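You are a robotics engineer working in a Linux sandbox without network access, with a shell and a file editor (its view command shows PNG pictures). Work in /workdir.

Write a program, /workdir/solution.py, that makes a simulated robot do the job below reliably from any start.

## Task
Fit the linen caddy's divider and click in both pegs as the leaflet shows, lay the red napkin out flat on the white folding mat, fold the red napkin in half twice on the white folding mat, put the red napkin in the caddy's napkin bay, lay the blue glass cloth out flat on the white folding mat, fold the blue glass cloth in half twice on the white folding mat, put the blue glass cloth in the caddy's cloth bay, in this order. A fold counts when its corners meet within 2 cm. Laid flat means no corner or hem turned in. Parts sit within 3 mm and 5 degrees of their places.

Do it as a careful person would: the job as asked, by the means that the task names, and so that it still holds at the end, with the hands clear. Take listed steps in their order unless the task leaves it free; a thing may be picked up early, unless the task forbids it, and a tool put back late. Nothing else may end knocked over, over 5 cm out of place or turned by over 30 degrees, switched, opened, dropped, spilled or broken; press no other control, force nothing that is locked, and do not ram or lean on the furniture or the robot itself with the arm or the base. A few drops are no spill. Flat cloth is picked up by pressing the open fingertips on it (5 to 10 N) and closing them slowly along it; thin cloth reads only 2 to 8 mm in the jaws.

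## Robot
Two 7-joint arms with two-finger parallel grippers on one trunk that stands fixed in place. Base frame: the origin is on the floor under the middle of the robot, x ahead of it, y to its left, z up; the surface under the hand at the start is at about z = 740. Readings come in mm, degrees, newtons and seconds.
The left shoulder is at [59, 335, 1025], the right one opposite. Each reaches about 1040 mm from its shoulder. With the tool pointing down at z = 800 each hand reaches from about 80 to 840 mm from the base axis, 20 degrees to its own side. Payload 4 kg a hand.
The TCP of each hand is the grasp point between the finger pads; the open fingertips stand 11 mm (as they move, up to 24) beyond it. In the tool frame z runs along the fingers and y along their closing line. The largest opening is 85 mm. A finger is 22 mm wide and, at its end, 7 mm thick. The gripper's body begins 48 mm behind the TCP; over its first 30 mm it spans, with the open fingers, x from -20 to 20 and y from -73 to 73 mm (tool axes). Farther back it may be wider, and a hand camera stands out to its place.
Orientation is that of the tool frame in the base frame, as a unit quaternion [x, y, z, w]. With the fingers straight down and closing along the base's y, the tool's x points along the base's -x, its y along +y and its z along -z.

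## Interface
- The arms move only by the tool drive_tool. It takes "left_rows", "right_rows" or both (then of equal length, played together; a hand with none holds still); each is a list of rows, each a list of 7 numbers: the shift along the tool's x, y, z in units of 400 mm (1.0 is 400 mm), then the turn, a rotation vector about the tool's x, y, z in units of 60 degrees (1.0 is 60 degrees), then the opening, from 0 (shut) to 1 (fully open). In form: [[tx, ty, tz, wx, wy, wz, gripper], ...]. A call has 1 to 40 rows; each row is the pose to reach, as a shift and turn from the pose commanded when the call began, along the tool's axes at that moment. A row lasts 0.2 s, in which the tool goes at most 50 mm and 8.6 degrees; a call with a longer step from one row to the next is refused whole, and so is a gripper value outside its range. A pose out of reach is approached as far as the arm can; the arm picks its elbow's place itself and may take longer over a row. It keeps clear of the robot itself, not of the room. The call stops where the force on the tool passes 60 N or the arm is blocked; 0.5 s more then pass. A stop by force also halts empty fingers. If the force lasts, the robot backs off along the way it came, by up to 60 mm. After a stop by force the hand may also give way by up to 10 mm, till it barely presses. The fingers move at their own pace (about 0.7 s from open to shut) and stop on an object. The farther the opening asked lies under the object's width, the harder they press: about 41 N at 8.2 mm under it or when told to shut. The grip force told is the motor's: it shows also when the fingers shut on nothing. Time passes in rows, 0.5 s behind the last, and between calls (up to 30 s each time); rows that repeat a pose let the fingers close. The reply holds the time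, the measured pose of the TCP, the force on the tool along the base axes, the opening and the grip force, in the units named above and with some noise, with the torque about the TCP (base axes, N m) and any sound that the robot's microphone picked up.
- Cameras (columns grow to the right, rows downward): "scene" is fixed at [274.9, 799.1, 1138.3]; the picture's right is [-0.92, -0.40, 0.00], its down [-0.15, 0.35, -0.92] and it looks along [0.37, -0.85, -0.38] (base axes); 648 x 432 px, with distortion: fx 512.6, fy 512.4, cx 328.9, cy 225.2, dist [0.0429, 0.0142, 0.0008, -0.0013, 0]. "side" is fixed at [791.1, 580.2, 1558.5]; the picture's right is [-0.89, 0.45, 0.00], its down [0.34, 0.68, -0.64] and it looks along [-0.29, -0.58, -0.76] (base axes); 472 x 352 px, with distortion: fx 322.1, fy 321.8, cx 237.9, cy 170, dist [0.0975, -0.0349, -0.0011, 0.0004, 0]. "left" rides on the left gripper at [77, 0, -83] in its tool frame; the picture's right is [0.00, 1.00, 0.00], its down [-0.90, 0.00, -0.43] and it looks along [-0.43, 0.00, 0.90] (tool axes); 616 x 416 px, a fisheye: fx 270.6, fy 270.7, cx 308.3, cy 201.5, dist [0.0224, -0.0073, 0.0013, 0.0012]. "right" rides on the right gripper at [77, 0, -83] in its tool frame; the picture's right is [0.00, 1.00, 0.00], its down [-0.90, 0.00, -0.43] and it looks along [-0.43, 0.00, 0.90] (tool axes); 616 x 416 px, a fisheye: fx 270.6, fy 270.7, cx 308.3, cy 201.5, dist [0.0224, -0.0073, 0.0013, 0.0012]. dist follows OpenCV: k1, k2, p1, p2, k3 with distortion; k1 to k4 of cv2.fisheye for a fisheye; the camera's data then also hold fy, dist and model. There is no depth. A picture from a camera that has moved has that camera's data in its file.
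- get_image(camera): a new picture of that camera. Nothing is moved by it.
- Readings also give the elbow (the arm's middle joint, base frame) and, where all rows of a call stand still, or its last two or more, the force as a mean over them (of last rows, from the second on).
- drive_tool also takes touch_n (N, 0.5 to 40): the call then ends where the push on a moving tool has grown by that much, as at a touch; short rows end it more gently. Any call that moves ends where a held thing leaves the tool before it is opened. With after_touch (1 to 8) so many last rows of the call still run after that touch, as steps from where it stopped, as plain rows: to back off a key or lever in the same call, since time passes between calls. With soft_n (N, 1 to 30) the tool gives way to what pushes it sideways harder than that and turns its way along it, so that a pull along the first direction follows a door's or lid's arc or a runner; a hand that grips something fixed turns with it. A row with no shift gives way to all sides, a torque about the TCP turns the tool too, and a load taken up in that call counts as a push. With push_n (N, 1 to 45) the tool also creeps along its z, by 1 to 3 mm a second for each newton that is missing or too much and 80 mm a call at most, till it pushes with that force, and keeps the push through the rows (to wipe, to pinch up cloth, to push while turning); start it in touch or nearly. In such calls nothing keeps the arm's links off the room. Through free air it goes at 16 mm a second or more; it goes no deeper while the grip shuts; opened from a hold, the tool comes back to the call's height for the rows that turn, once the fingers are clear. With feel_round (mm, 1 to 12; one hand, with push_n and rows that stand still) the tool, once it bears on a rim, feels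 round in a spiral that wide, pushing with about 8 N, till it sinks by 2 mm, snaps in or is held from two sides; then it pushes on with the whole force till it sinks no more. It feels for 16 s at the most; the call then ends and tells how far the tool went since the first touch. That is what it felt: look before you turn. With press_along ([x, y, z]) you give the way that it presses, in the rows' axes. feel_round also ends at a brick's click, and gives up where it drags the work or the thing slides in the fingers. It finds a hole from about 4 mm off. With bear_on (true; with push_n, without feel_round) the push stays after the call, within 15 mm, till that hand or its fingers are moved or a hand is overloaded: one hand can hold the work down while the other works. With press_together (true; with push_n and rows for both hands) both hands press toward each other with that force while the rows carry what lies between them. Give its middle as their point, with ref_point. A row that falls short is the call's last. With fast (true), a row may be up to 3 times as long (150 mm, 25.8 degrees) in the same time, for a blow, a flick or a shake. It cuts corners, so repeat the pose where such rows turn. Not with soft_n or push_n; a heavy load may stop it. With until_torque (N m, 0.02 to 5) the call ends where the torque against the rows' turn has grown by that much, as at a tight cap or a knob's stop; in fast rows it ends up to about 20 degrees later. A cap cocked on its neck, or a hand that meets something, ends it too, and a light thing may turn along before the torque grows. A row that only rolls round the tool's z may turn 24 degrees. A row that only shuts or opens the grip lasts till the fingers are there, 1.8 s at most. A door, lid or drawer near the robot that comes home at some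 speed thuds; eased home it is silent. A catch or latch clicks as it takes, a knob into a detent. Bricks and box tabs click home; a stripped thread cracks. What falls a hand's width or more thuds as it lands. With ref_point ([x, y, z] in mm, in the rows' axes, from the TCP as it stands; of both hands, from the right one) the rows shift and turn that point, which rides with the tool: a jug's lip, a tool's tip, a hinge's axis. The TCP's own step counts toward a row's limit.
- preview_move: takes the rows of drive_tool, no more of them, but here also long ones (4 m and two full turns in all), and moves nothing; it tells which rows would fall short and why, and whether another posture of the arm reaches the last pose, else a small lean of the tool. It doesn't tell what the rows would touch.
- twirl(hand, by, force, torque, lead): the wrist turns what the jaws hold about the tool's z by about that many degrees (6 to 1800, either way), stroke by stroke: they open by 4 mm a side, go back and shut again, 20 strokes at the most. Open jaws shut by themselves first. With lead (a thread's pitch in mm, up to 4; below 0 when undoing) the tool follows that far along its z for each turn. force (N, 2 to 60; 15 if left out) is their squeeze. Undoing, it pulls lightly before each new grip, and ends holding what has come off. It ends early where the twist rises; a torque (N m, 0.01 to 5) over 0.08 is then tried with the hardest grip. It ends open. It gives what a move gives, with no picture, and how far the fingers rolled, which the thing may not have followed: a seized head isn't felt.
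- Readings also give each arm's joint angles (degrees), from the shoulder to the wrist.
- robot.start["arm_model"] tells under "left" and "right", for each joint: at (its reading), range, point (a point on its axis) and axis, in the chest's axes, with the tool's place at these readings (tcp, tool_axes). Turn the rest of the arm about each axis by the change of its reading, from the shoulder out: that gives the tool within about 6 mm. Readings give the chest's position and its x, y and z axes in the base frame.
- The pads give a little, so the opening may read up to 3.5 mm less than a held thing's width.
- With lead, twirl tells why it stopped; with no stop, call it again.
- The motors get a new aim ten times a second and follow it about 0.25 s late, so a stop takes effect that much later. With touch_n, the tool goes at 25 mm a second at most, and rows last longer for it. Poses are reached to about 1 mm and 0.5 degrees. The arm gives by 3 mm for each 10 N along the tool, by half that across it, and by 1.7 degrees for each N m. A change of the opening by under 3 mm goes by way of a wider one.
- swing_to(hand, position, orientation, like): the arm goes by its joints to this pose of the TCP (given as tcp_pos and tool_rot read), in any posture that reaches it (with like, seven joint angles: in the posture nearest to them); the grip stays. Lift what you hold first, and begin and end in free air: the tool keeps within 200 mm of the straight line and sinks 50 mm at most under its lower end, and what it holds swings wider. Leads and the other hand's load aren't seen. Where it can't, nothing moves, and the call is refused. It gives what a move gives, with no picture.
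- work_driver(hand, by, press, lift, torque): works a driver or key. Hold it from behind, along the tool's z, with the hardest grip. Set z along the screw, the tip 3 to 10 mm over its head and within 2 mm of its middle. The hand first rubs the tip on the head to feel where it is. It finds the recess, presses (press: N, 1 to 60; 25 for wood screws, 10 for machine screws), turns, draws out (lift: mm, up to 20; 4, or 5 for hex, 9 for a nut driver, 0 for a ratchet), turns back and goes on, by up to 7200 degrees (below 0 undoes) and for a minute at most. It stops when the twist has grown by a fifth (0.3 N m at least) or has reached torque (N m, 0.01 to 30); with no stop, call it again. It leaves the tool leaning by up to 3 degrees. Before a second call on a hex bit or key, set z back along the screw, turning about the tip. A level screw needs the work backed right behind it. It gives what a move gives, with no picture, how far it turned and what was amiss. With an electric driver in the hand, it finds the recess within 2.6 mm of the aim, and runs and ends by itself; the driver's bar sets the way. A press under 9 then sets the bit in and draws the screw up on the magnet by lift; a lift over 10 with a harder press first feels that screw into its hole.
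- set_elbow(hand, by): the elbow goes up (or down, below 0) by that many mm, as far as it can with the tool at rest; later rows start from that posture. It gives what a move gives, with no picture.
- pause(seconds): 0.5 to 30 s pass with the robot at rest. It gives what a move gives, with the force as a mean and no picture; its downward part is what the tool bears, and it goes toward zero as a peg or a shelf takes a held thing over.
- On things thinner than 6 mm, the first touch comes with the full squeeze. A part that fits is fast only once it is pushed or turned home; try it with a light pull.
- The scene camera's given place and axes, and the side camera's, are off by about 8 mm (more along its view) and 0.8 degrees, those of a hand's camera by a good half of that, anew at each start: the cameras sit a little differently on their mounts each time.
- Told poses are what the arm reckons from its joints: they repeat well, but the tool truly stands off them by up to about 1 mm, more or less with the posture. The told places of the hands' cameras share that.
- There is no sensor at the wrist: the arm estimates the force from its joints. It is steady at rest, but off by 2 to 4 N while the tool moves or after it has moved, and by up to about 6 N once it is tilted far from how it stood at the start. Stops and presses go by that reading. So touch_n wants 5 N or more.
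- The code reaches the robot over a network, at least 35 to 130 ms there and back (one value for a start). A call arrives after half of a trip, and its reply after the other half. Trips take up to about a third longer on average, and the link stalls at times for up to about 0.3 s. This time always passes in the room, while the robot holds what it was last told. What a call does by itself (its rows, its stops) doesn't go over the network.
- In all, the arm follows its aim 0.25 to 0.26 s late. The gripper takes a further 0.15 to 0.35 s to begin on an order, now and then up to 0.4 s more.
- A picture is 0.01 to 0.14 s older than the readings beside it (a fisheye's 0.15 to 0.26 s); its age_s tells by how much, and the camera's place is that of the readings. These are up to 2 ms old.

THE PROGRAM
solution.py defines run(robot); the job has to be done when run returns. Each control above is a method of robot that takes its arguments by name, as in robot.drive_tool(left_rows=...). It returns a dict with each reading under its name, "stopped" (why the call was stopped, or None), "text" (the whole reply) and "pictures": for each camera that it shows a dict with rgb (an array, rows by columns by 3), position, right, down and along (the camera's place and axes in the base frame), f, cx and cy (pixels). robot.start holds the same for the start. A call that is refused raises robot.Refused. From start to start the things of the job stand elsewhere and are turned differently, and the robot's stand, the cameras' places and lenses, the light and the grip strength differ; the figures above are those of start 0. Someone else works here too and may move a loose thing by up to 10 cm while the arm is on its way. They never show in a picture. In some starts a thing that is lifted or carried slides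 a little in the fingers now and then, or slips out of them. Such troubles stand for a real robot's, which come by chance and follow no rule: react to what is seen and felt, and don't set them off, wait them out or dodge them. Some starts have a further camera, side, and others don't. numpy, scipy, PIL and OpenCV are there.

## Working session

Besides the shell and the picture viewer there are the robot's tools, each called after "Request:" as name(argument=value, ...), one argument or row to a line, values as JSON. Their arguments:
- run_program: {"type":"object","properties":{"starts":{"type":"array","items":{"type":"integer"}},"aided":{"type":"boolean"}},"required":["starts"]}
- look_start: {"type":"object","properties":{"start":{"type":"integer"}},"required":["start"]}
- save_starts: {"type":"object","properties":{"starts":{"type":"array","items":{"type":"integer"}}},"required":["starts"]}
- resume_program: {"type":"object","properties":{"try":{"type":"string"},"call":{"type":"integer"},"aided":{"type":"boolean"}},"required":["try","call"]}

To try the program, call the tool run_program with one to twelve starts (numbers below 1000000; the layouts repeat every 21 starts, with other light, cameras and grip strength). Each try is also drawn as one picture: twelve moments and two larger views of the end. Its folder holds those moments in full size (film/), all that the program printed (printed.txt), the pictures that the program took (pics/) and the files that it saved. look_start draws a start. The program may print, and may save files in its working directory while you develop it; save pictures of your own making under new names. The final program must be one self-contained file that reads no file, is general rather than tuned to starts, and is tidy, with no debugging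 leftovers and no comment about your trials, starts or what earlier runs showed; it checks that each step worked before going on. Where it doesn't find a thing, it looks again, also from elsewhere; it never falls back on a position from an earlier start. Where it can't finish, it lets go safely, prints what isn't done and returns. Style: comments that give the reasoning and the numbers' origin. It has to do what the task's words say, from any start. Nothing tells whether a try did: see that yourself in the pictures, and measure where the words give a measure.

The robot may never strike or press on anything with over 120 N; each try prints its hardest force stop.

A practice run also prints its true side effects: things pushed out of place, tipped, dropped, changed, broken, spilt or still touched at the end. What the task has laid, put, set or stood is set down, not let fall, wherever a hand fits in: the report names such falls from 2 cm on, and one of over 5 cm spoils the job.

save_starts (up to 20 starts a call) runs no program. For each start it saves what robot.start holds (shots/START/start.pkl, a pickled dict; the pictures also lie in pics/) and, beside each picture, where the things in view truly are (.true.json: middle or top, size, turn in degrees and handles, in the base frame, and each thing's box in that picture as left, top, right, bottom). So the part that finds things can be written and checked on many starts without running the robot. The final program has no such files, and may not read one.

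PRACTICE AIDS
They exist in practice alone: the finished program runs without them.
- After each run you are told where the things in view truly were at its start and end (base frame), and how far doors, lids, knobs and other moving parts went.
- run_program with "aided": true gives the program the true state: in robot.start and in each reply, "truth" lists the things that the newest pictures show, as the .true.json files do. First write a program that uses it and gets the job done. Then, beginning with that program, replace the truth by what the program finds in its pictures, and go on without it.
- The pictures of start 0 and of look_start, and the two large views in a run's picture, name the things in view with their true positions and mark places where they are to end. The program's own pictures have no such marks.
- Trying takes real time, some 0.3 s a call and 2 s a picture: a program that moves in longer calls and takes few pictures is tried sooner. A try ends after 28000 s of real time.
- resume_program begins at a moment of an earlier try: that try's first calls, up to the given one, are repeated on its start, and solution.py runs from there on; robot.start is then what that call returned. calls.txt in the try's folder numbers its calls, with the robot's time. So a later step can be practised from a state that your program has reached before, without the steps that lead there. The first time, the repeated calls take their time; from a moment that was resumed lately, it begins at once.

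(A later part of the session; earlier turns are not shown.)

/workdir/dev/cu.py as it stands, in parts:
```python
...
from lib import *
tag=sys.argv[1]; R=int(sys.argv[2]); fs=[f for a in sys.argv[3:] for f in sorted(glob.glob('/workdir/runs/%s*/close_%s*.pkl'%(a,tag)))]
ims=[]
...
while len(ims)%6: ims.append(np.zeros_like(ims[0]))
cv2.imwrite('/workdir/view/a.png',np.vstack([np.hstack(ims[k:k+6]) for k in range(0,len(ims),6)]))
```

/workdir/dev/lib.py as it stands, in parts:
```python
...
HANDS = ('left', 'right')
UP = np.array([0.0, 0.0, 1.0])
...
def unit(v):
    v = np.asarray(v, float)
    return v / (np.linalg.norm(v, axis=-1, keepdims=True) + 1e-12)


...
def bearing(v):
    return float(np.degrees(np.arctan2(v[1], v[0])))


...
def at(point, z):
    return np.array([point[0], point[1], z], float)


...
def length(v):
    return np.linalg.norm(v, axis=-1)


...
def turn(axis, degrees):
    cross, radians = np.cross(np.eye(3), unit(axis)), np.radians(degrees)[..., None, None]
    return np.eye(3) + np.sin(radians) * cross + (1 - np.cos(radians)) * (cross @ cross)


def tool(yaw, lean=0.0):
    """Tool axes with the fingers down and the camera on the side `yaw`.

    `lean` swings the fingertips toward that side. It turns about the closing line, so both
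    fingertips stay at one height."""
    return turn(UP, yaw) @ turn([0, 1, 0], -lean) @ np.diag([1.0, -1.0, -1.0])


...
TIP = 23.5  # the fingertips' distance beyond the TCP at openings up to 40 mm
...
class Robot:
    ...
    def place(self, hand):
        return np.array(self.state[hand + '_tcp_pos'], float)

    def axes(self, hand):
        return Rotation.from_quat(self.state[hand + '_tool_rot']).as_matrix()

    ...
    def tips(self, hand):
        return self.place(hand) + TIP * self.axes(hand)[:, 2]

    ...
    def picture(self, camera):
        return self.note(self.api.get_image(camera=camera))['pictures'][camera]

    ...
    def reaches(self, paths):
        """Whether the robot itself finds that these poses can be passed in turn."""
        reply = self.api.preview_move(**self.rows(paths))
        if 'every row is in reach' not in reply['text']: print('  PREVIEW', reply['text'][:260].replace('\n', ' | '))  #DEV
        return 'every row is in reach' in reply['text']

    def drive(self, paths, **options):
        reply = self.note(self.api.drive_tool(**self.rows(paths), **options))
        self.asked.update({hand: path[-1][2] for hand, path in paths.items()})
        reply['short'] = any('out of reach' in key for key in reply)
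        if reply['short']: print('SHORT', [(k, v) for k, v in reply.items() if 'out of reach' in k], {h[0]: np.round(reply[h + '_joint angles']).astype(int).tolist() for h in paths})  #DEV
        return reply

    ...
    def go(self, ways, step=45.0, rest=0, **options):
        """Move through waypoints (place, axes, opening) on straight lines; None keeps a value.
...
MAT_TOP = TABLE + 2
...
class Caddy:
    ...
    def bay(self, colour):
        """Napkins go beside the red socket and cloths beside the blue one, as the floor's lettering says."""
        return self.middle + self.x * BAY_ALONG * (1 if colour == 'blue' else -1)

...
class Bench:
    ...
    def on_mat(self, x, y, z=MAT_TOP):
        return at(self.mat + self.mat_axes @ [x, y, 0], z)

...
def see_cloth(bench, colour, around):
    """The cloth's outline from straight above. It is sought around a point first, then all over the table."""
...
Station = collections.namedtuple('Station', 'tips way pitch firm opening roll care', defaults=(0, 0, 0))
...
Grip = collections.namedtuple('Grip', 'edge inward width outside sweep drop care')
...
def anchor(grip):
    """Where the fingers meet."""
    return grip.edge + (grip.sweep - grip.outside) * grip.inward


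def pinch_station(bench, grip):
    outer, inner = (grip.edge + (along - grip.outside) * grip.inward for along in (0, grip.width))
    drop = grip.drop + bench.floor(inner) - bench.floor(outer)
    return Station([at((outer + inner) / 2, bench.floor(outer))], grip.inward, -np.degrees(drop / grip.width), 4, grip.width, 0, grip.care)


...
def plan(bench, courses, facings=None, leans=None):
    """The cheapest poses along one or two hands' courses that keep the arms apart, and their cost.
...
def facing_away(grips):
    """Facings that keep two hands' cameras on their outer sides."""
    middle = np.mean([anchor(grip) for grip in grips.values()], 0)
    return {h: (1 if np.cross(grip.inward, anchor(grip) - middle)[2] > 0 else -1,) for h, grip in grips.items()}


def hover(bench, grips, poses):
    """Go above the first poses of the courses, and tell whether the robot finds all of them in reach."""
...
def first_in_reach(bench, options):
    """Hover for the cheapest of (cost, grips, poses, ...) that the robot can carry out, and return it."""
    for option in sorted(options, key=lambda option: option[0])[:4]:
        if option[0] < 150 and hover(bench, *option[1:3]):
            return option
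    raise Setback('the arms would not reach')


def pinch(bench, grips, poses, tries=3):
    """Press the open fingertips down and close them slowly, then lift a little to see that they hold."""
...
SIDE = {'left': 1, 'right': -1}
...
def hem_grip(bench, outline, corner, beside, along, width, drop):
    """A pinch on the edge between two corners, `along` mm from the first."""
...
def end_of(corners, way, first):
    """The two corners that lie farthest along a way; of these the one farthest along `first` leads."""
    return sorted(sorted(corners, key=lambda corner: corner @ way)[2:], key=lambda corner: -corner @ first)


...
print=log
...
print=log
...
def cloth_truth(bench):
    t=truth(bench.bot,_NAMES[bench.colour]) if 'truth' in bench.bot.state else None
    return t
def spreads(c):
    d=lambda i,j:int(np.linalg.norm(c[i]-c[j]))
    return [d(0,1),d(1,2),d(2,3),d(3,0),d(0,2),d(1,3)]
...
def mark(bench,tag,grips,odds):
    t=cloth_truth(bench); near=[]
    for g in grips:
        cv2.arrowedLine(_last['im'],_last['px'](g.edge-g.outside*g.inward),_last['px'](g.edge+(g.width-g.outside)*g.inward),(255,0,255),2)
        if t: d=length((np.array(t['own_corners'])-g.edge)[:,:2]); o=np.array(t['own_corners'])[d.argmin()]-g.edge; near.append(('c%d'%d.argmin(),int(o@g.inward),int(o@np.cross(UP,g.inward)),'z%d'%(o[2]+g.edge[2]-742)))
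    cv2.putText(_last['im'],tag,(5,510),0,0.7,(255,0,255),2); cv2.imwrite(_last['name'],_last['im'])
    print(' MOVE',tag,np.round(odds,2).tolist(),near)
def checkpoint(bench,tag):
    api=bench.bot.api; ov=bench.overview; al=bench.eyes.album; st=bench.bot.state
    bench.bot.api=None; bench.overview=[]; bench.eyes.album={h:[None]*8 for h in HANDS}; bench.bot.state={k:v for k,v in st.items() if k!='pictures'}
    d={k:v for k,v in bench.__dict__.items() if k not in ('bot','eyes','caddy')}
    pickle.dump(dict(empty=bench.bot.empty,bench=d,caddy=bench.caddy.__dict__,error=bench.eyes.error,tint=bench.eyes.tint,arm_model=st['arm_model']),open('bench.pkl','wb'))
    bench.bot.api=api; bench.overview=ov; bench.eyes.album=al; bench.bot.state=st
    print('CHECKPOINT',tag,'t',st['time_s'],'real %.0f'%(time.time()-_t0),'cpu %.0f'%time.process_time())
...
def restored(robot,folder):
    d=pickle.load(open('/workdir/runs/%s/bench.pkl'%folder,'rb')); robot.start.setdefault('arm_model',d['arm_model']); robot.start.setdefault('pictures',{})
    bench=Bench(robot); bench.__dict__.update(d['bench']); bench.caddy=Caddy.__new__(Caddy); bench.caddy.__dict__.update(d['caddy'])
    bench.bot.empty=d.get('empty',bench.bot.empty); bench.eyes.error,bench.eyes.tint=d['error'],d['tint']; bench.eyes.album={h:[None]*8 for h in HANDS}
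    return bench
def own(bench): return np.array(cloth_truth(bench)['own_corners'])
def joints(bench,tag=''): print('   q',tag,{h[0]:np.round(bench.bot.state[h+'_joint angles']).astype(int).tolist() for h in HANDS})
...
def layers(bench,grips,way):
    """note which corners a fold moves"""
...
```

```bash
cd /workdir; cp -r src src_v7; for s in 1504:176.8 1262:183.7 1441:184.2; do grep -B1 -A1 " ${s#*:} s" runs/050_start${s%:*}/calls.txt; echo; done
cat > dev/e42.py <<'E'
def tuck(point, way, width=54):
    return Grip(at(point, MAT_TOP) - width / 2 * way, way, width, 0, width / 2, 0, 0.01)
def cs(bench, tag):
    T = own(bench) - at(bench.mat, 742); print(' ', tag, 't%.0f' % bench.bot.state['time_s'], T.round().astype(int).tolist(), 'top', int(cloth_truth(bench)['top_z'] - 742), 'd', spreads(T))
def snap(bench, tag, cams=('scene', 'side')):
    for c in cams:
        try: cv2.imwrite('snap_%s_%s.png' % (tag, c), bench.bot.picture(c)['rgb'][..., ::-1])
        except Exception as e: pass
def hang_course(bench, grip, end, way, hang, extra=40, pitch=30):
    start = anchor(grip); top = end - (hang + extra) * way
    st = lambda p, z, pi=0, firm=0.2: Station([at(p, MAT_TOP + z)], way, pi, firm)
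    return [pinch_station(bench, grip), st(start, 60), st(start + 0.3 * (top - start), hang + 5), st(top, hang + 15), st(top + 25 * way, hang - 3, 5),
            st(top + 70 * way, hang - 30, 10), st(end - 45 * way, 45, 20), st(end, 7, pitch, 0.5)]
def let_go(bench, hands, way):
    bot = bench.bot
    bot.drive({h: [(bot.place(h) - back * bot.axes(h)[:, 2], bot.axes(h), 20) for back in (0, 0.3, 0, 0.3, 4, 12, 24, 40)] for h in hands})
def run(robot):
    bench = restored(robot, '050_start1504'); bench.colour = 'blue'; bot = bench.bot
    outline = see_cloth(bench, 'blue', bench.mat); cs(bench, 'flat')
    corners = outline.corners()[0]; options = []
    for way0, shift in itertools.product((*bench.mat_axes.T[:2], *-bench.mat_axes.T[:2]), (10, 75, 140)):
        side = np.cross(UP, way0); back, front = (end_of(corners, s * way0, side) for s in (-1, 1))
        mids = [(a + b) / 2 for a, b in zip(back, front)]; line = unit(mids[0] - mids[1]); way = np.cross(line, UP)
        half = (length(front[0] - back[0]) + length(front[1] - back[1])) / 4 + 4; span = length(mids[0] - mids[1]) - 60
        grips = [tuck(mids[0] - 30 * line, way), tuck(mids[1] + 30 * line, way)]
        ends = [bench.mat + (shift - 22) * way0 + s * span / 2 * side for s in (1, -1)]
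        for hands in itertools.permutations(HANDS):
            taken = dict(zip(hands, grips))
            if (taken['left'].edge - taken['right'].edge)[1] > -60:
                cost, poses = plan(bench, {h: hang_course(bench, g, e, way0, half - 22) for h, g, e in zip(hands, grips, ends)})
                options.append((cost, taken, poses, way0, shift))
    print([(round(float(o[0])), round(bearing(o[3])), o[4]) for o in sorted(options, key=lambda o: o[0])[:8]])
    _, grips, poses, way, shift = first_in_reach(bench, options)
    mark(bench, 'fold', list(grips.values()), [0]); layers(bench, grips, way)
    pinch(bench, grips, poses); cs(bench, 'pinched')
    bot.go({h: poses[h][1:4] for h in HANDS}, step=30, rest=3); cs(bench, 'hanging'); snap(bench, 'hang')
    bot.go({h: poses[h][4:] for h in HANDS}, step=22, rest=1); cs(bench, 'down'); snap(bench, 'down')
    let_go(bench, HANDS, way); cs(bench, 'free')
    outline = see_cloth(bench, 'blue', bench.mat); cs(bench, 'once'); checkpoint(bench, 'once')
    # second fold
    corners = outline.corners()[0]; side = np.cross(UP, way); front, back = (end_of(corners, s * way, side) for s in (1, -1))
    C, M = np.mean(front, 0), np.mean(back, 0); line = unit(C - M); options = []
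    for h, s in itertools.product(HANDS, (1, -1)):
        g = tuck(C - 10 * line, s * np.cross(UP, line), 56)
        cost, poses = plan(bench, {h: [pinch_station(bench, g)]}); options.append((cost, {h: g}, poses))
    _, grips, poses = first_in_reach(bench, options); h, = grips
    pinch(bench, grips, poses); cs(bench, 'tucked'); p = bot.place(h)
    bot.go({h: [(p + 35 * UP - 5 * line, None, None)]}, step=15, rest=2); cs(bench, 'raised'); snap(bench, 'raised')
    bot.go({h: [(p - 3 * UP, None, None)]}, step=15, rest=1); let_go(bench, [h], way); cs(bench, 'free')
    outline = see_cloth(bench, 'blue', bench.mat); snap(bench, 'ridge'); checkpoint(bench, 'ridge')
    options = []; mid = (C + M) / 2; half = length(front[0] - front[1]) / 2 + 4
    for h, s in itertools.product(HANDS, (1, -1)):
        w = s * np.cross(UP, line); g = tuck(mid, w, 56)
        cost, poses = plan(bench, {h: hang_course(bench, g, bench.mat + 53 * w, w, half - 22)}); options.append((cost, {h: g}, poses, w))
    _, grips, poses, w = first_in_reach(bench, options); h, = grips
    mark(bench, 'fold', list(grips.values()), [0])
    pinch(bench, grips, poses); cs(bench, 'pinched')
    bot.go({h: poses[h][1:4]}, step=30, rest=3); cs(bench, 'hanging'); snap(bench, 'hang2')
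    bot.go({h: poses[h][4:]}, step=22, rest=1); cs(bench, 'down')
    let_go(bench, [h], w); cs(bench, 'free')
    outline = see_cloth(bench, 'blue', bench.mat); cs(bench, 'twice'); checkpoint(bench, 'twice')
E
dev/mk.sh dev/e42.py; cat dev/mk.sh
```

```text
70 171.9 s drive_tool
71 176.8 s drive_tool
72 176.9 s get_image

76 178.9 s drive_tool
77 183.7 s drive_tool
78 183.8 s get_image

77 179.3 s drive_tool
78 184.2 s drive_tool
79 184.3 s get_image

#!/bin/bash
# mk.sh experiment.py -> solution.py (library + dev helpers + experiment); also dev/lib.py
cd /workdir
cat src/[1-8]*.py dev/devhead.py > dev/lib.py
[ -n "$1" ] && cat dev/lib.py "$1" > solution.py && python3 -m py_compile solution.py
exit 0
```

Request:
resume_program(
  try="050_start1504",
  call=72,
  aided=true,
)

```text
start 1504: the program ran to its end; ended at 298 s after 47 calls; force stops 0; side effects: none; picture: runs/051_start1504/film.png
truly, at the start (base frame, mm): caddy divider middle [687.0, -114.0, 779.0], turned -94.0 degrees; red marker peg middle [701.0, -278.0, 754.0], turned -161.0 degrees; blue marker peg middle [741.0, -220.0, 754.0], turned 173.0 degrees; red napkin middle [398.0, -428.0, 759.0], its own corners [[420.0, -440.0, 741.0], [323.0, -348.0, 741.0], [317.0, -392.0, 741.0], [392.0, -476.0, 741.0]], 25% lying open; white folding mat top [448.0, -135.0, 742.0], turned 90.0 degrees; caddy's napkin bay top [389.0, 153.0, 744.0], turned 90.0 degrees; blue glass cloth middle [541.0, -562.0, 762.0], its own corners [[471.0, -561.0, 743.0], [511.0, -624.0, 741.0], [593.0, -614.0, 741.0], [527.0, -540.0, 741.0]], 23% lying open; caddy's cloth bay top [585.0, 153.0, 744.0], turned 90.0 degrees; linen caddy middle [487.0, 166.0, 760.0], turned 0.0 degrees; parts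 holder middle [670.0, -112.0, 754.0], turned -94.0 degrees
truly, at the end (base frame, mm): caddy divider middle [687.0, -114.0, 779.0], turned -94.0 degrees; red marker peg middle [701.0, -278.0, 754.0], turned -161.0 degrees; blue marker peg middle [741.0, -220.0, 754.0], turned 173.0 degrees; red napkin middle [398.0, -428.0, 759.0], its own corners [[420.0, -440.0, 741.0], [322.0, -348.0, 741.0], [317.0, -392.0, 741.0], [392.0, -476.0, 741.0]], 26% lying open; white folding mat top [448.0, -135.0, 742.0], turned 90.0 degrees; caddy's napkin bay top [389.0, 153.0, 744.0], turned 90.0 degrees; blue glass cloth middle [432.0, -129.0, 757.0], its own corners [[296.0, -62.0, 743.0], [484.0, -143.0, 743.0], [407.0, -81.0, 748.0], [384.0, -85.0, 755.0]], 25% lying open; caddy's cloth bay top [585.0, 153.0, 744.0], turned 90.0 degrees; brown mailer right inner wall middle [412.0, 552.0, 741.0], turned to 0.0 degrees (shut 90.0, open 0.0); test strip case middle [514.0, 445.0, 748.0], turned 5.0 degrees; brown mailer right wall top middle [412.0, 589.0, 741.0], turned to 0.0 degrees (shut 90.0, open 0.0); descaler carton middle [389.0, 440.0, 749.0], turned -4.0 degrees; brown mailer right outer wall middle [412.0, 627.0, 741.0], turned to -0.0 degrees (shut 90.0, open 0.0); brown mailer right back ear middle [499.0, 641.0, 741.0], turned to 0.0 degrees (shut 90.0, open 0.0); brown mailer right lid wing middle [587.0, 648.0, 741.0], turned to 0.0 degrees (shut 90.0, open 0.0); brown mailer right front ear middle [325.0, 641.0, 741.0], turned to -0.0 degrees (shut 90.0, open 0.0)
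truly, parts that move: brown mailer right inner wall turns from 90 (shut) to 0 (open) degrees: 0 at the start, 0 to 0 on the way, 0 at the end; brown mailer right wall top turns from 90 (shut) to 0 (open) degrees: 0 at the start, 0 to 0 on the way, 0 at the end; brown mailer right outer wall turns from 90 (shut) to 0 (open) degrees: -0 at the start, -0 to -0 on the way, -0 at the end; brown mailer right back ear turns from 90 (shut) to 0 (open) degrees: 0 at the start, 0 to 0 on the way, 0 at the end; brown mailer right lid wing turns from 90 (shut) to 0 (open) degrees: 0 at the start, 0 to 0 on the way, 0 at the end; brown mailer right front ear turns from 90 (shut) to 0 (open) degrees: -0 at the start, -0 to -0 on the way, -0 at the end
```

```bash
cd /workdir; cat runs/051_start1504/log.txt | cut -c1-220; cat > dev/sheet.py <<'E'
import sys,glob,cv2,numpy as np,os
fs=[f for a in sys.argv[3:] for f in sorted(glob.glob('/workdir/runs/'+a),key=os.path.getmtime)]
H=int(sys.argv[1]); n=int(sys.argv[2]); ims=[]
for f in fs:
    im=cv2.imread(f); 
    if 'snap' in f and 'scene' in f: im=im[100:400,130:530]
    im=cv2.resize(im,(int(im.shape[1]*H/im.shape[0]),H)); cv2.putText(im,os.path.basename(f)[:-4],(3,H-5),0,0.5,(0,255,255),1); ims.append(im)
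rows=[np.hstack(ims[k:k+n]) for k in range(0,len(ims),n)]; W=max(r.shape[1] for r in rows)
cv2.imwrite('/workdir/view/a.png',np.vstack([np.pad(r,((0,0),(0,W-r.shape[1]),(0,0))) for r in rows]))
E
python3 dev/sheet.py 380 4 '051*/look*.jpg' '051*/snap*scene.png'
```

```text
LOOK 1 blue area 1.02 box [280.  317.8] whole True
  TRUTH  t=179 [[-128, -165, 2], [147, -152, 1], [145, 159, 2], [-132, 145, 1]] open 0.99 top 7 d [276, 312, 278, 311, 425, 408]
  flat t179 [[-128, -166, 2], [148, -153, 1], [146, 159, 2], [-132, 145, 1]] top 7 d [276, 312, 278, 311, 425, 408]
[(2, -90, 10), (2, 0, 75), (4, 0, 10), (5, 0, 140), (7, 90, 140), (10, -90, 75), (15, -180, 10), (21, -180, 75)]
   q hover {'l': [56, 47, -6, 84, 11, 48, -71], 'r': [28, 46, 12, 86, -12, 50, -10]}
 MOVE fold [0] [('c2', -128, 37, 'z2'), ('c3', -126, -30, 'z1')]
  pinched [('r', 'W54', 'lean0', 2.5), ('l', 'W54', 'lean4', 3.1)]  r:c1[32, 127, -12] l:c3[-37, -120, -12]
  pinched t218 [[-123, -145, 1], [156, -123, 1], [146, 134, 3], [-134, 109, 1]] top 39 d [279, 257, 281, 254, 387, 371]
  hanging t222 [[-145, 187, 17], [131, 173, 18], [139, 179, 19], [-136, 186, 22]] top 172 d [276, 10, 275, 10, 284, 267]
  down t225 [[-148, 142, 2], [133, 138, 1], [141, 142, 4], [-137, 138, 3]] top 30 d [281, 9, 278, 11, 289, 270]
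  free t228 [[-148, 142, 3], [133, 138, 1], [141, 142, 4], [-137, 138, 3]] top 18 d [281, 9, 278, 11, 289, 270]
LOOK 2 blue area 0.52 box [157.2 289.5] whole True
  TRUTH  t=234 [[-148, 142, 3], [132, 138, 1], [140, 142, 4], [-137, 138, 3]] open 0.51 top 18 d [281, 9, 278, 11, 289, 270]
  once t234 [[-148, 142, 3], [133, 138, 1], [141, 142, 4], [-137, 138, 3]] top 18 d [281, 9, 278, 11, 289, 270]
CHECKPOINT once t 233.9 real 385 cpu 19
   q hover {'l': [40, 55, -18, 68, 18, 60, 26], 'r': [-8, 19, 26, 103, -13, 51, 18]}
  pinched [('l', 'W56', 'lean0', 2.5)]  l:c2[-115, -131, -9]
  tucked t250 [[-148, 129, 2], [133, 131, 2], [130, 127, 6], [-131, 122, 3]] top 40 d [281, 6, 261, 18, 278, 264]
  raised t252 [[-144, 120, 3], [130, 124, 2], [125, 121, 5], [-125, 115, 3]] top 73 d [274, 6, 250, 19, 269, 255]
  free t256 [[-144, 120, 3], [131, 124, 2], [125, 125, 5], [-125, 115, 4]] top 42 d [275, 6, 250, 19, 269, 256]
LOOK 3 blue area 0.43 box [159.9 268.6] whole True
  TRUTH  t=261 [[-144, 120, 3], [130, 124, 2], [124, 125, 5], [-125, 115, 4]] open 0.42 top 42 d [275, 6, 250, 19, 269, 256]
CHECKPOINT ridge t 260.6 real 431 cpu 19
   q hover {'l': [-18, 18, 12, 102, -6, 50, 12], 'r': [24, 41, -16, 100, 16, 42, 45]}
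 MOVE fold [0] [('c3', -96, 51, 'z4')]
  pinched [('r', 'W56', 'lean0', 2.5)]  r:c3[56, -109, -9]
  pinched t283 [[-144, 121, 2], [127, 125, 2], [113, 133, 5], [-109, 119, 3]] top 39 d [271, 16, 222, 35, 257, 236]
  hanging t286 [[-147, 115, 2], [36, -8, 2], [-70, 68, 34], [-99, 42, 23]] top 155 d [220, 134, 40, 89, 95, 145]
  down t290 [[-152, 74, 2], [36, -8, 1], [-40, 54, 5], [-63, 49, 14]] top 51 d [205, 98, 25, 93, 113, 114]
  free t292 [[-152, 73, 1], [36, -8, 1], [-41, 54, 6], [-64, 50, 13]] top 50 d [204, 98, 24, 91, 112, 116]
LOOK 4 blue area 0.25 box [176.8 207. ] whole True
  TRUTH  t=298 [[-152, 73, 1], [35, -7, 1], [-41, 54, 6], [-64, 50, 13]] open 0.25 top 50 d [204, 98, 24, 91, 112, 116]
  twice t298 [[-152, 73, 1], [36, -8, 1], [-41, 54, 6], [-64, 50, 13]] top 50 d [204, 98, 24, 91, 112, 116]
CHECKPOINT twice t 298.0 real 497 cpu 22
```

View /workdir/view/a.png

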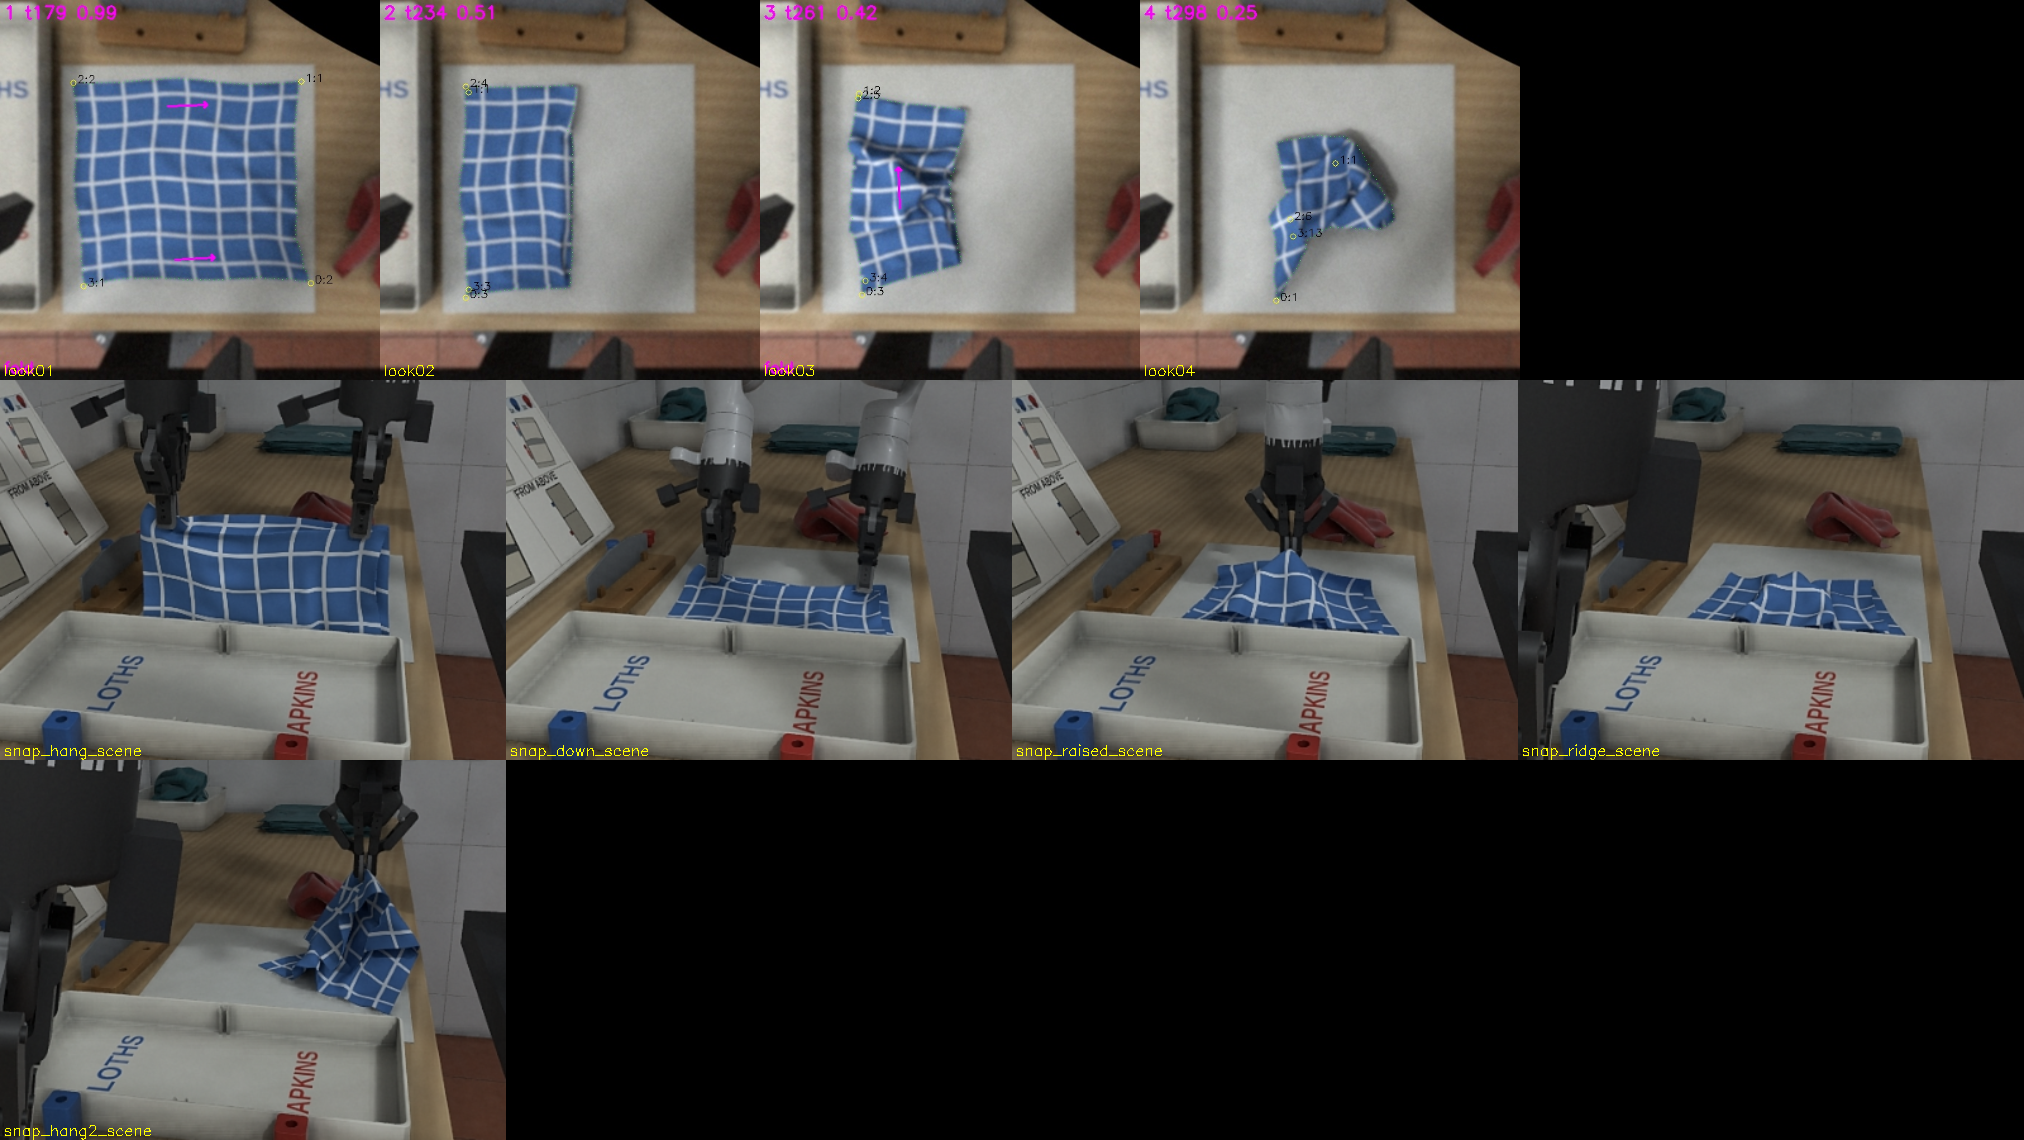

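```bash
cd /workdir; python3 - <<'E'
s=open('dev/e42.py').read(); head=s[:s.index('def run(robot)')]
open('dev/e43.py','w').write(head+'''
def held(tips, camera, pitch_way, pitch):
    axes = turn(np.cross(UP, pitch_way), pitch) @ tool(bearing(camera))
    return tips - TIP * axes[:, 2], axes, None
def run(robot):
    bench = restored(robot, '050_start1504'); bench.colour = 'blue'; bot = bench.bot
    outline = see_cloth(bench, 'blue', bench.mat); cs(bench, 'flat')
    corners = outline.corners()[0]; x, y = bench.mat_axes.T[:2]
    back, front = (end_of(corners, s * x, y) for s in (-1, 1))
    mids = [(a + b) / 2 for a, b in zip(back, front)]; line = unit(mids[0] - mids[1]); way = np.cross(line, UP)
    half = (length(front[0] - back[0]) + length(front[1] - back[1])) / 4 + 4; L = length(mids[0] - mids[1]) + 8; c = np.mean(mids, 0); q = L / 4; hang = half - 22
    grips = {h: tuck(c + SIDE[h] * q * line, way) for h in HANDS}
    cost, poses = plan(bench, {h: hang_course(bench, g, bench.mat + 53 * x + SIDE[h] * q * y, x, hang, pitch=15) for h, g in grips.items()}, facing_away(grips)); print('cost', cost)
    hover(bench, grips, poses); mark(bench, 'fold', list(grips.values()), [0]); layers(bench, grips, x)
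    pinch(bench, grips, poses); cs(bench, 'pinched')
    bot.go({h: poses[h][1:4] for h in HANDS}, step=30, rest=3); cs(bench, 'hanging'); snap(bench, 'hang')
    bot.go({h: poses[h][4:] for h in HANDS}, step=22, rest=3); cs(bench, 'down'); snap(bench, 'down')
    top = lambda z, a=0, b=0: bench.on_mat(a, b, MAT_TOP + z)
    bot.go({h: [held(top(z, a, b + SIDE[h] * q), SIDE[h] * y, x, 0) for z, a, b in ((70, 35, 0), (hang + 15, 0, 30), (hang + 20, 0, 100))] for h in HANDS}, step=30, rest=2); cs(bench, 'hanging')
    def U(phi, g, centre, pitch):
        cph, sph = np.cos(np.radians(phi)), np.sin(np.radians(phi))
        return {h: held(centre + SIDE[h] * (q * cph * (1 - 0.08 * sph) + g / 2 * sph) * y, SIDE[h] * y * cph + x * sph, -x * cph + SIDE[h] * y * sph, pitch * min(1, phi / 70)) for h in HANDS}
    for g, pitch in ((18, 30), (24, 30), (30, 30), (30, 36), (40, 36), (50, 36), (70, 36)):
        path = [U(phi, g, top(hang + 20, 0, 100), pitch) for phi in range(10, 91, 10)]
        ok = bot.reaches({h: [p[h] for p in path] for h in HANDS}); print(g, pitch, ok)
        if ok: break
    bot.go({h: [p[h] for p in path[:5]] for h in HANDS}, step=20, rest=2); cs(bench, 'half U'); snap(bench, 'halfU')
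    bot.go({h: [p[h] for p in path[5:]] for h in HANDS}, step=20, rest=4); cs(bench, 'U'); snap(bench, 'U'); joints(bench)
    for h in HANDS: cv2.imwrite('snap_U_%s.png' % h, bot.picture(h)['rgb'][..., ::-1])
    end = -70
    path = [U(90, g, top(z, 0, b), pitch) for z, b in ((hang - 3, 75), (hang - 25, 30), (50, end + 45), (10, end))]
    bot.go({h: [p[h] for p in path] for h in HANDS}, step=20, rest=2); cs(bench, 'down'); snap(bench, 'down2')
    front = bot.tips('right'); let_go(bench, ['right'], -y); bot.go({'right': [(bot.place('right') - 120 * y + 40 * UP, None, None)]}); cs(bench, 'one free')
    bot.go({'left': [held(front + 8 * UP + g / 2 * y, x, -y, 0), held(front + 3 * UP, x, -y, 30)]}, step=15, rest=1); cs(bench, 'over'); snap(bench, 'over')
    let_go(bench, ['left'], -y); cs(bench, 'free')
    outline = see_cloth(bench, 'blue', bench.mat); cs(bench, 'twice'); checkpoint(bench, 'twice')
''')
E
dev/mk.sh dev/e43.py
```

```text
(no output)
```

Request:
resume_program(
  try="050_start1504",
  call=72,
  aided=true,
)

```text
start 1504: the program crashed; ended at 226 s after 30 calls; force stops 0; side effects: glass cloth is still touched; picture: runs/052_start1504/film.png
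truly, at the start (base frame, mm): caddy divider middle [687.0, -114.0, 779.0], turned -94.0 degrees; red marker peg middle [701.0, -278.0, 754.0], turned -161.0 degrees; blue marker peg middle [741.0, -220.0, 754.0], turned 173.0 degrees; red napkin middle [398.0, -428.0, 759.0], its own corners [[420.0, -440.0, 741.0], [323.0, -348.0, 741.0], [317.0, -392.0, 741.0], [392.0, -476.0, 741.0]], 25% lying open; white folding mat top [448.0, -135.0, 742.0], turned 90.0 degrees; caddy's napkin bay top [389.0, 153.0, 744.0], turned 90.0 degrees; blue glass cloth middle [541.0, -562.0, 762.0], its own corners [[471.0, -561.0, 743.0], [511.0, -624.0, 741.0], [593.0, -614.0, 741.0], [527.0, -540.0, 741.0]], 23% lying open; caddy's cloth bay top [585.0, 153.0, 744.0], turned 90.0 degrees; linen caddy middle [487.0, 166.0, 760.0], turned 0.0 degrees; parts holder middle [670.0, -112.0, 754.0], turned -94.0 degrees
truly, at the end (base frame, mm): caddy divider middle [687.0, -114.0, 779.0], turned -94.0 degrees; red marker peg middle [701.0, -278.0, 754.0], turned -161.0 degrees; blue marker peg middle [741.0, -220.0, 754.0], turned 173.0 degrees; red napkin middle [398.0, -428.0, 759.0], its own corners [[420.0, -440.0, 741.0], [322.0, -348.0, 741.0], [317.0, -392.0, 741.0], [392.0, -476.0, 741.0]], 26% lying open; white folding mat top [448.0, -135.0, 742.0], turned 90.0 degrees; caddy's napkin bay top [389.0, 153.0, 744.0], turned 90.0 degrees; blue glass cloth middle [447.0, -162.0, 750.0], its own corners [[536.0, -105.0, 745.0], [519.0, -98.0, 744.0], [536.0, -109.0, 746.0], [455.0, -86.0, 752.0]], 26% lying open; caddy's cloth bay top [585.0, 153.0, 744.0], turned 90.0 degrees; parts holder middle [670.0, -112.0, 754.0], turned -94.0 degrees; linen caddy middle [487.0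, 166.0, 760.0], turned 0.0 degrees; leaflet middle [885.0, -145.0, 873.0], turned -89.0 degrees
truly, parts that move: brown mailer right inner wall turns from 90 (shut) to 0 (open) degrees: 0 at the start, 0 to 0 on the way, 0 at the end; brown mailer right wall top turns from 90 (shut) to 0 (open) degrees: 0 at the start, 0 to 0 on the way, 0 at the end; brown mailer right outer wall turns from 90 (shut) to 0 (open) degrees: -0 at the start, -0 to -0 on the way, -0 at the end; brown mailer right back ear turns from 90 (shut) to 0 (open) degrees: 0 at the start, 0 to 0 on the way, 0 at the end; brown mailer right lid wing turns from 90 (shut) to 0 (open) degrees: 0 at the start, 0 to 0 on the way, 0 at the end; brown mailer right front ear turns from 90 (shut) to 0 (open) degrees: -0 at the start, -0 to -0 on the way, -0 at the end
Traceback (most recent call last):
  File "solution.py", line 2117, in run
    bot.go({'left': [held(front + 8 * UP + g / 2 * y, x, -y, 0), held(front + 3 * UP, x, -y, 30)]}, step=15, rest=1); cs(bench, 'over'); snap(bench, 'over')
    ~~~~~~^^^^^^^^^^^^^^^^^^^^^^^^^^^^^^^^^^^^^^^^^^^^^^^^^^^^^^^^^^^^^^^^^^^^^^^^^^^^^^^^^^^^^^^^^^^^^^^^^^^^^^^^^^
  File "solution.py", line 393, in go
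    raise Unreached('a pose is out of reach')
<run_path>.Unreached: a pose is out of reach
```

```bash
cd /workdir; cat runs/052_start1504/log.txt | cut -c1-250; python3 dev/sheet.py 380 4 '052*/look*.jpg' '052*/snap*scene.png' '052*/snap*U_left.png' '052*/snap*U_right.png' '052*/snap*_U_side.png'
```

```text
LOOK 1 blue area 1.02 box [280.1 318.5] whole True
  TRUTH  t=179 [[-128, -165, 2], [147, -152, 1], [145, 159, 2], [-132, 145, 1]] open 0.99 top 7 d [276, 312, 278, 311, 425, 408]
  flat t179 [[-128, -166, 2], [148, -153, 1], [146, 159, 2], [-132, 145, 1]] top 7 d [276, 312, 278, 311, 425, 408]
cost 11.498360858097906
   q hover {'l': [44, 44, 8, 92, -24, 39, -111], 'r': [35, 37, 28, 112, -28, 38, -78]}
 MOVE fold [0] [('c3', -114, 70, 'z1'), ('c0', -112, -84, 'z2')]
  pinched [('l', 'W54', 'lean-11', 2.5), ('r', 'W54', 'lean0', 2.5)]  l:c3[70, -112, 1] r:c1[71, -115, -14]
  pinched t199 [[-104, -163, 1], [126, -151, 1], [122, 151, 3], [-102, 141, 1]] top 37 d [230, 302, 224, 304, 386, 370]
  hanging t202 [[-126, -158, 17], [-105, -142, 10], [-93, 130, 7], [-123, 129, 7]] top 156 d [27, 272, 30, 287, 290, 271]
  down t205 [[-62, -163, 2], [-68, -143, 2], [-70, 134, 1], [-72, 140, 1]] top 32 d [20, 277, 6, 303, 297, 283]
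  hanging t208 [[-24, -58, 23], [13, -47, 18], [-41, 188, 18], [-51, 174, 20]] top 160 d [38, 241, 17, 233, 246, 230]
18 30 True
  half U t211 [[58, -16, 21], [64, 18, 18], [20, 185, 12], [3, 181, 9]] top 157 d [34, 172, 17, 204, 204, 174]
  U t215 [[80, 80, 18], [64, 102, 18], [63, 131, 21], [19, 131, 8]] top 155 d [27, 29, 45, 80, 53, 54]
   q  {'l': [1, 36, -37, 104, -11, 31, -21], 'r': [8, 28, -12, 110, -38, 40, 12]}
  down t219 [[88, 30, 3], [70, 37, 2], [84, 35, 3], [-1, 60, 10]] top 34 d [19, 14, 88, 94, 6, 75]
  one free t223 [[88, 30, 3], [70, 37, 2], [84, 34, 3], [-2, 59, 10]] top 31 d [19, 14, 89, 94, 5, 75]
SHORT [('left hand out of reach, approached as far as the arm can', 'row 7 (row 7: joint 4 at its end (1 is at the shoulder); short by 7.0 mm and 8.0 degrees)')] {'l': [58, 84, 19, 2, -10, 106, -56]}
```

View /workdir/view/a.png

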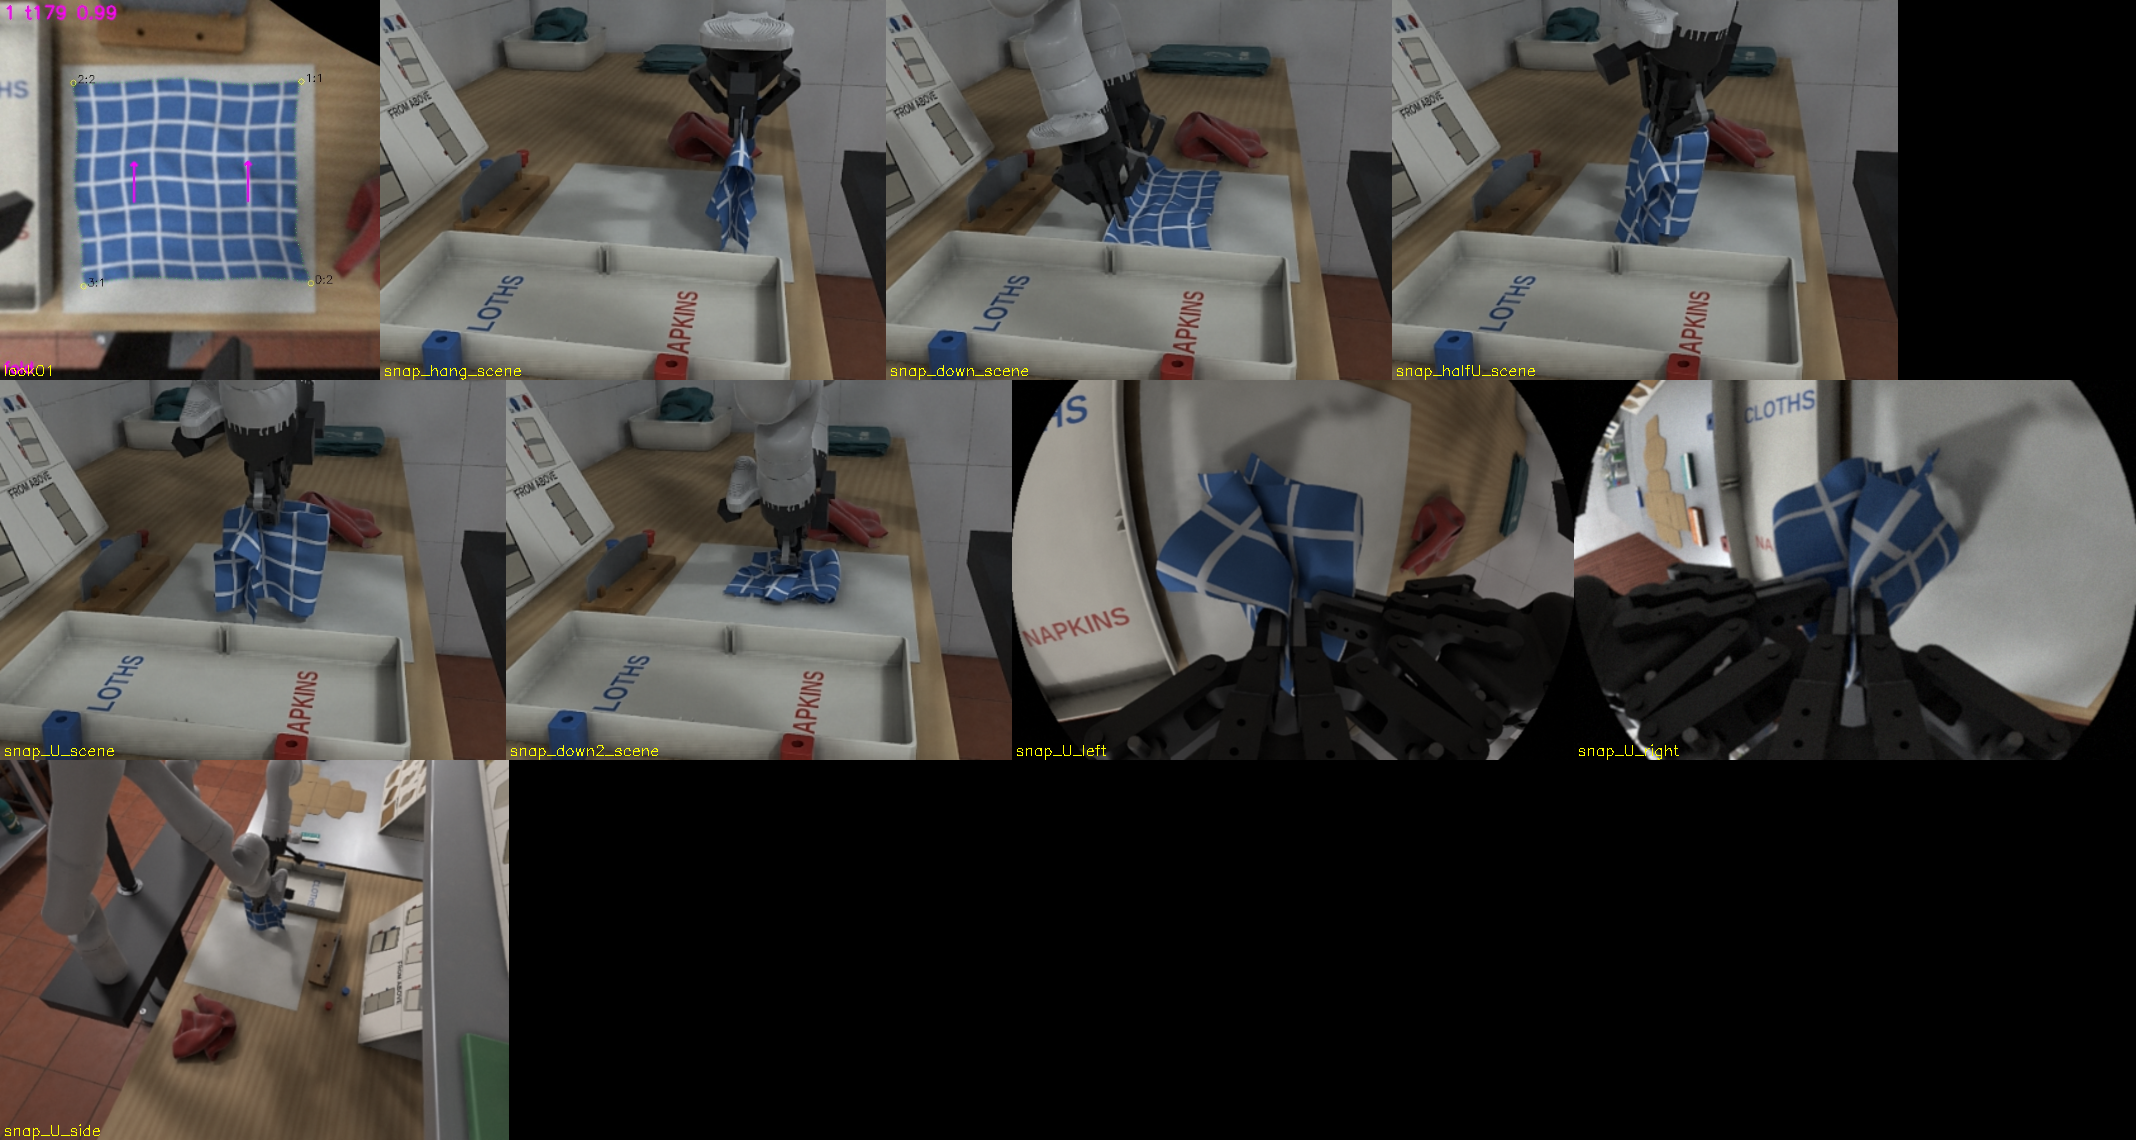

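```bash
cd /workdir; python3 - <<'E'
s=open('dev/e43.py').read(); head=s[:s.index('def run(robot)')]
open('dev/e44.py','w').write(head+'''
def run(robot):
    bench = restored(robot, '050_start1504'); bench.colour = 'blue'; bot = bench.bot
    outline = see_cloth(bench, 'blue', bench.mat); cs(bench, 'flat')
    corners = outline.corners()[0]; x, y = bench.mat_axes.T[:2]
    back, front = (end_of(corners, s * x, y) for s in (-1, 1))
    mids = [(a + b) / 2 for a, b in zip(back, front)]; line = unit(mids[0] - mids[1]); way = np.cross(line, UP)
    half = (length(front[0] - back[0]) + length(front[1] - back[1])) / 4 + 4; L = length(mids[0] - mids[1]) + 8; c = np.mean(mids, 0); q = L / 2 - 30; hang = half - 22
    grips = {h: tuck(c + SIDE[h] * q * line, way) for h in HANDS}
    cost, poses = plan(bench, {h: hang_course(bench, g, bench.mat + 53 * x + SIDE[h] * q * y, x, hang, pitch=15) for h, g in grips.items()}, facing_away(grips)); print('cost', cost)
    hover(bench, grips, poses); mark(bench, 'fold', list(grips.values()), [0]); layers(bench, grips, x)
    pinch(bench, grips, poses); cs(bench, 'pinched')
    bot.go({h: poses[h][1:4] for h in HANDS}, step=30, rest=3); cs(bench, 'hanging')
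    bot.go({h: poses[h][4:] for h in HANDS}, step=22, rest=3); cs(bench, 'down')
    top = lambda z, a=0, b=0: bench.on_mat(a, b, MAT_TOP + z)
    X0, Y0, end = 45, -140, 50
    bot.go({h: [held(top(z, a, b + SIDE[h] * q), SIDE[h] * y, x, 0) for z, a, b in ((70, 35, 0), (hang + 15, 0, -20), (hang + 25, X0, -40))] for h in HANDS}, step=30, rest=2); cs(bench, 'hanging'); snap(bench, 'hang')
    def U(phi, g, centre, pitch):
        cph, sph = np.cos(np.radians(phi)), np.sin(np.radians(phi))
        return {h: held(centre + SIDE[h] * (q * cph * (1 - 0.08 * sph) + g / 2 * sph) * y, SIDE[h] * y * cph + x * sph, -x * cph + SIDE[h] * y * sph, pitch * np.clip((phi - 30) / 45, 0, 1)) for h in HANDS}
    g, pitch = 18, 30
    path = [U(phi, g, top(hang + 25, X0, -40 + (Y0 + 40) * phi / 90), pitch) for phi in range(10, 91, 10)]
    print(bot.reaches({h: [p[h] for p in path] for h in HANDS}))
    bot.go({h: [p[h] for p in path[:5]] for h in HANDS}, step=20, rest=2); cs(bench, 'half U'); snap(bench, 'halfU')
    bot.go({h: [p[h] for p in path[5:]] for h in HANDS}, step=20, rest=4); cs(bench, 'U'); snap(bench, 'U'); joints(bench)
    for h in HANDS: cv2.imwrite('snap_U_%s.png' % h, bot.picture(h)['rgb'][..., ::-1])
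    path = [U(90, g, top(z, X0, b), pitch) for z, b in ((hang - 3, Y0 + 30), (hang - 25, Y0 + 85), (50, end - 45), (10, end))]
    bot.go({h: [p[h] for p in path] for h in HANDS}, step=20, rest=2); cs(bench, 'down'); snap(bench, 'down2')
    front = bot.tips('left'); let_go(bench, ['left'], y); bot.go({'left': [(bot.place('left') + 100 * y + 100 * UP, None, None)]}); cs(bench, 'one free'); snap(bench, 'onefree')
    bot.go({'right': [held(front + 6 * UP - g / 2 * y, x, y, 0), held(front + 2 * UP, x, y, 25)]}, step=15, rest=1); cs(bench, 'over'); snap(bench, 'over')
    let_go(bench, ['right'], y); cs(bench, 'free')
    outline = see_cloth(bench, 'blue', bench.mat); cs(bench, 'twice'); checkpoint(bench, 'twice'); snap(bench, 'twice')
    # stow
    corners = outline.corners()[0]; grip = hem_grip(bench, outline, *end_of(corners, y, x), 42, 50, 3.6)
    caddy = bench.caddy; w = caddy.y; aside = (anchor(grip) - outline.middle) @ x
    end = caddy.bay('blue') + aside * caddy.x + (half / 2 - 22 + 8) * w
    st = lambda p, z, pi=0, firm=0.2: Station([at(p, MAT_TOP + z)], -w, -pi, firm)
    course = [pinch_station(bench, grip), st(anchor(grip) - 15 * y, 70), st(anchor(grip) - 30 * y, hang + 60), st(end - (hang + 60) * w, hang + 60), st(end - (hang + 30) * w, hang + 10),
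              st(end - (hang - 30) * w, hang - 10), st(end - 45 * w, 65, 10), st(end, 14, 20, 0.5)]
    cost, poses = plan(bench, {'left': course}); print('cost', cost); grips = {'left': grip}
    hover(bench, grips, poses); mark(bench, 'stow', [grip], [0])
    pinch(bench, grips, poses); cs(bench, 'pinched')
    bot.go({'left': poses['left'][1:4]}, step=25, rest=2); cs(bench, 'hanging'); snap(bench, 'hang3')
    bot.go({'left': poses['left'][4:]}, step=20, rest=2); cs(bench, 'down'); snap(bench, 'down3')
    let_go(bench, ['left'], y); cs(bench, 'free')
    outline = see_cloth(bench, 'blue', caddy.bay('blue')); cs(bench, 'stowed'); snap(bench, 'stowed')
''')
E
dev/mk.sh dev/e44.py
```

```text
(no output)
```

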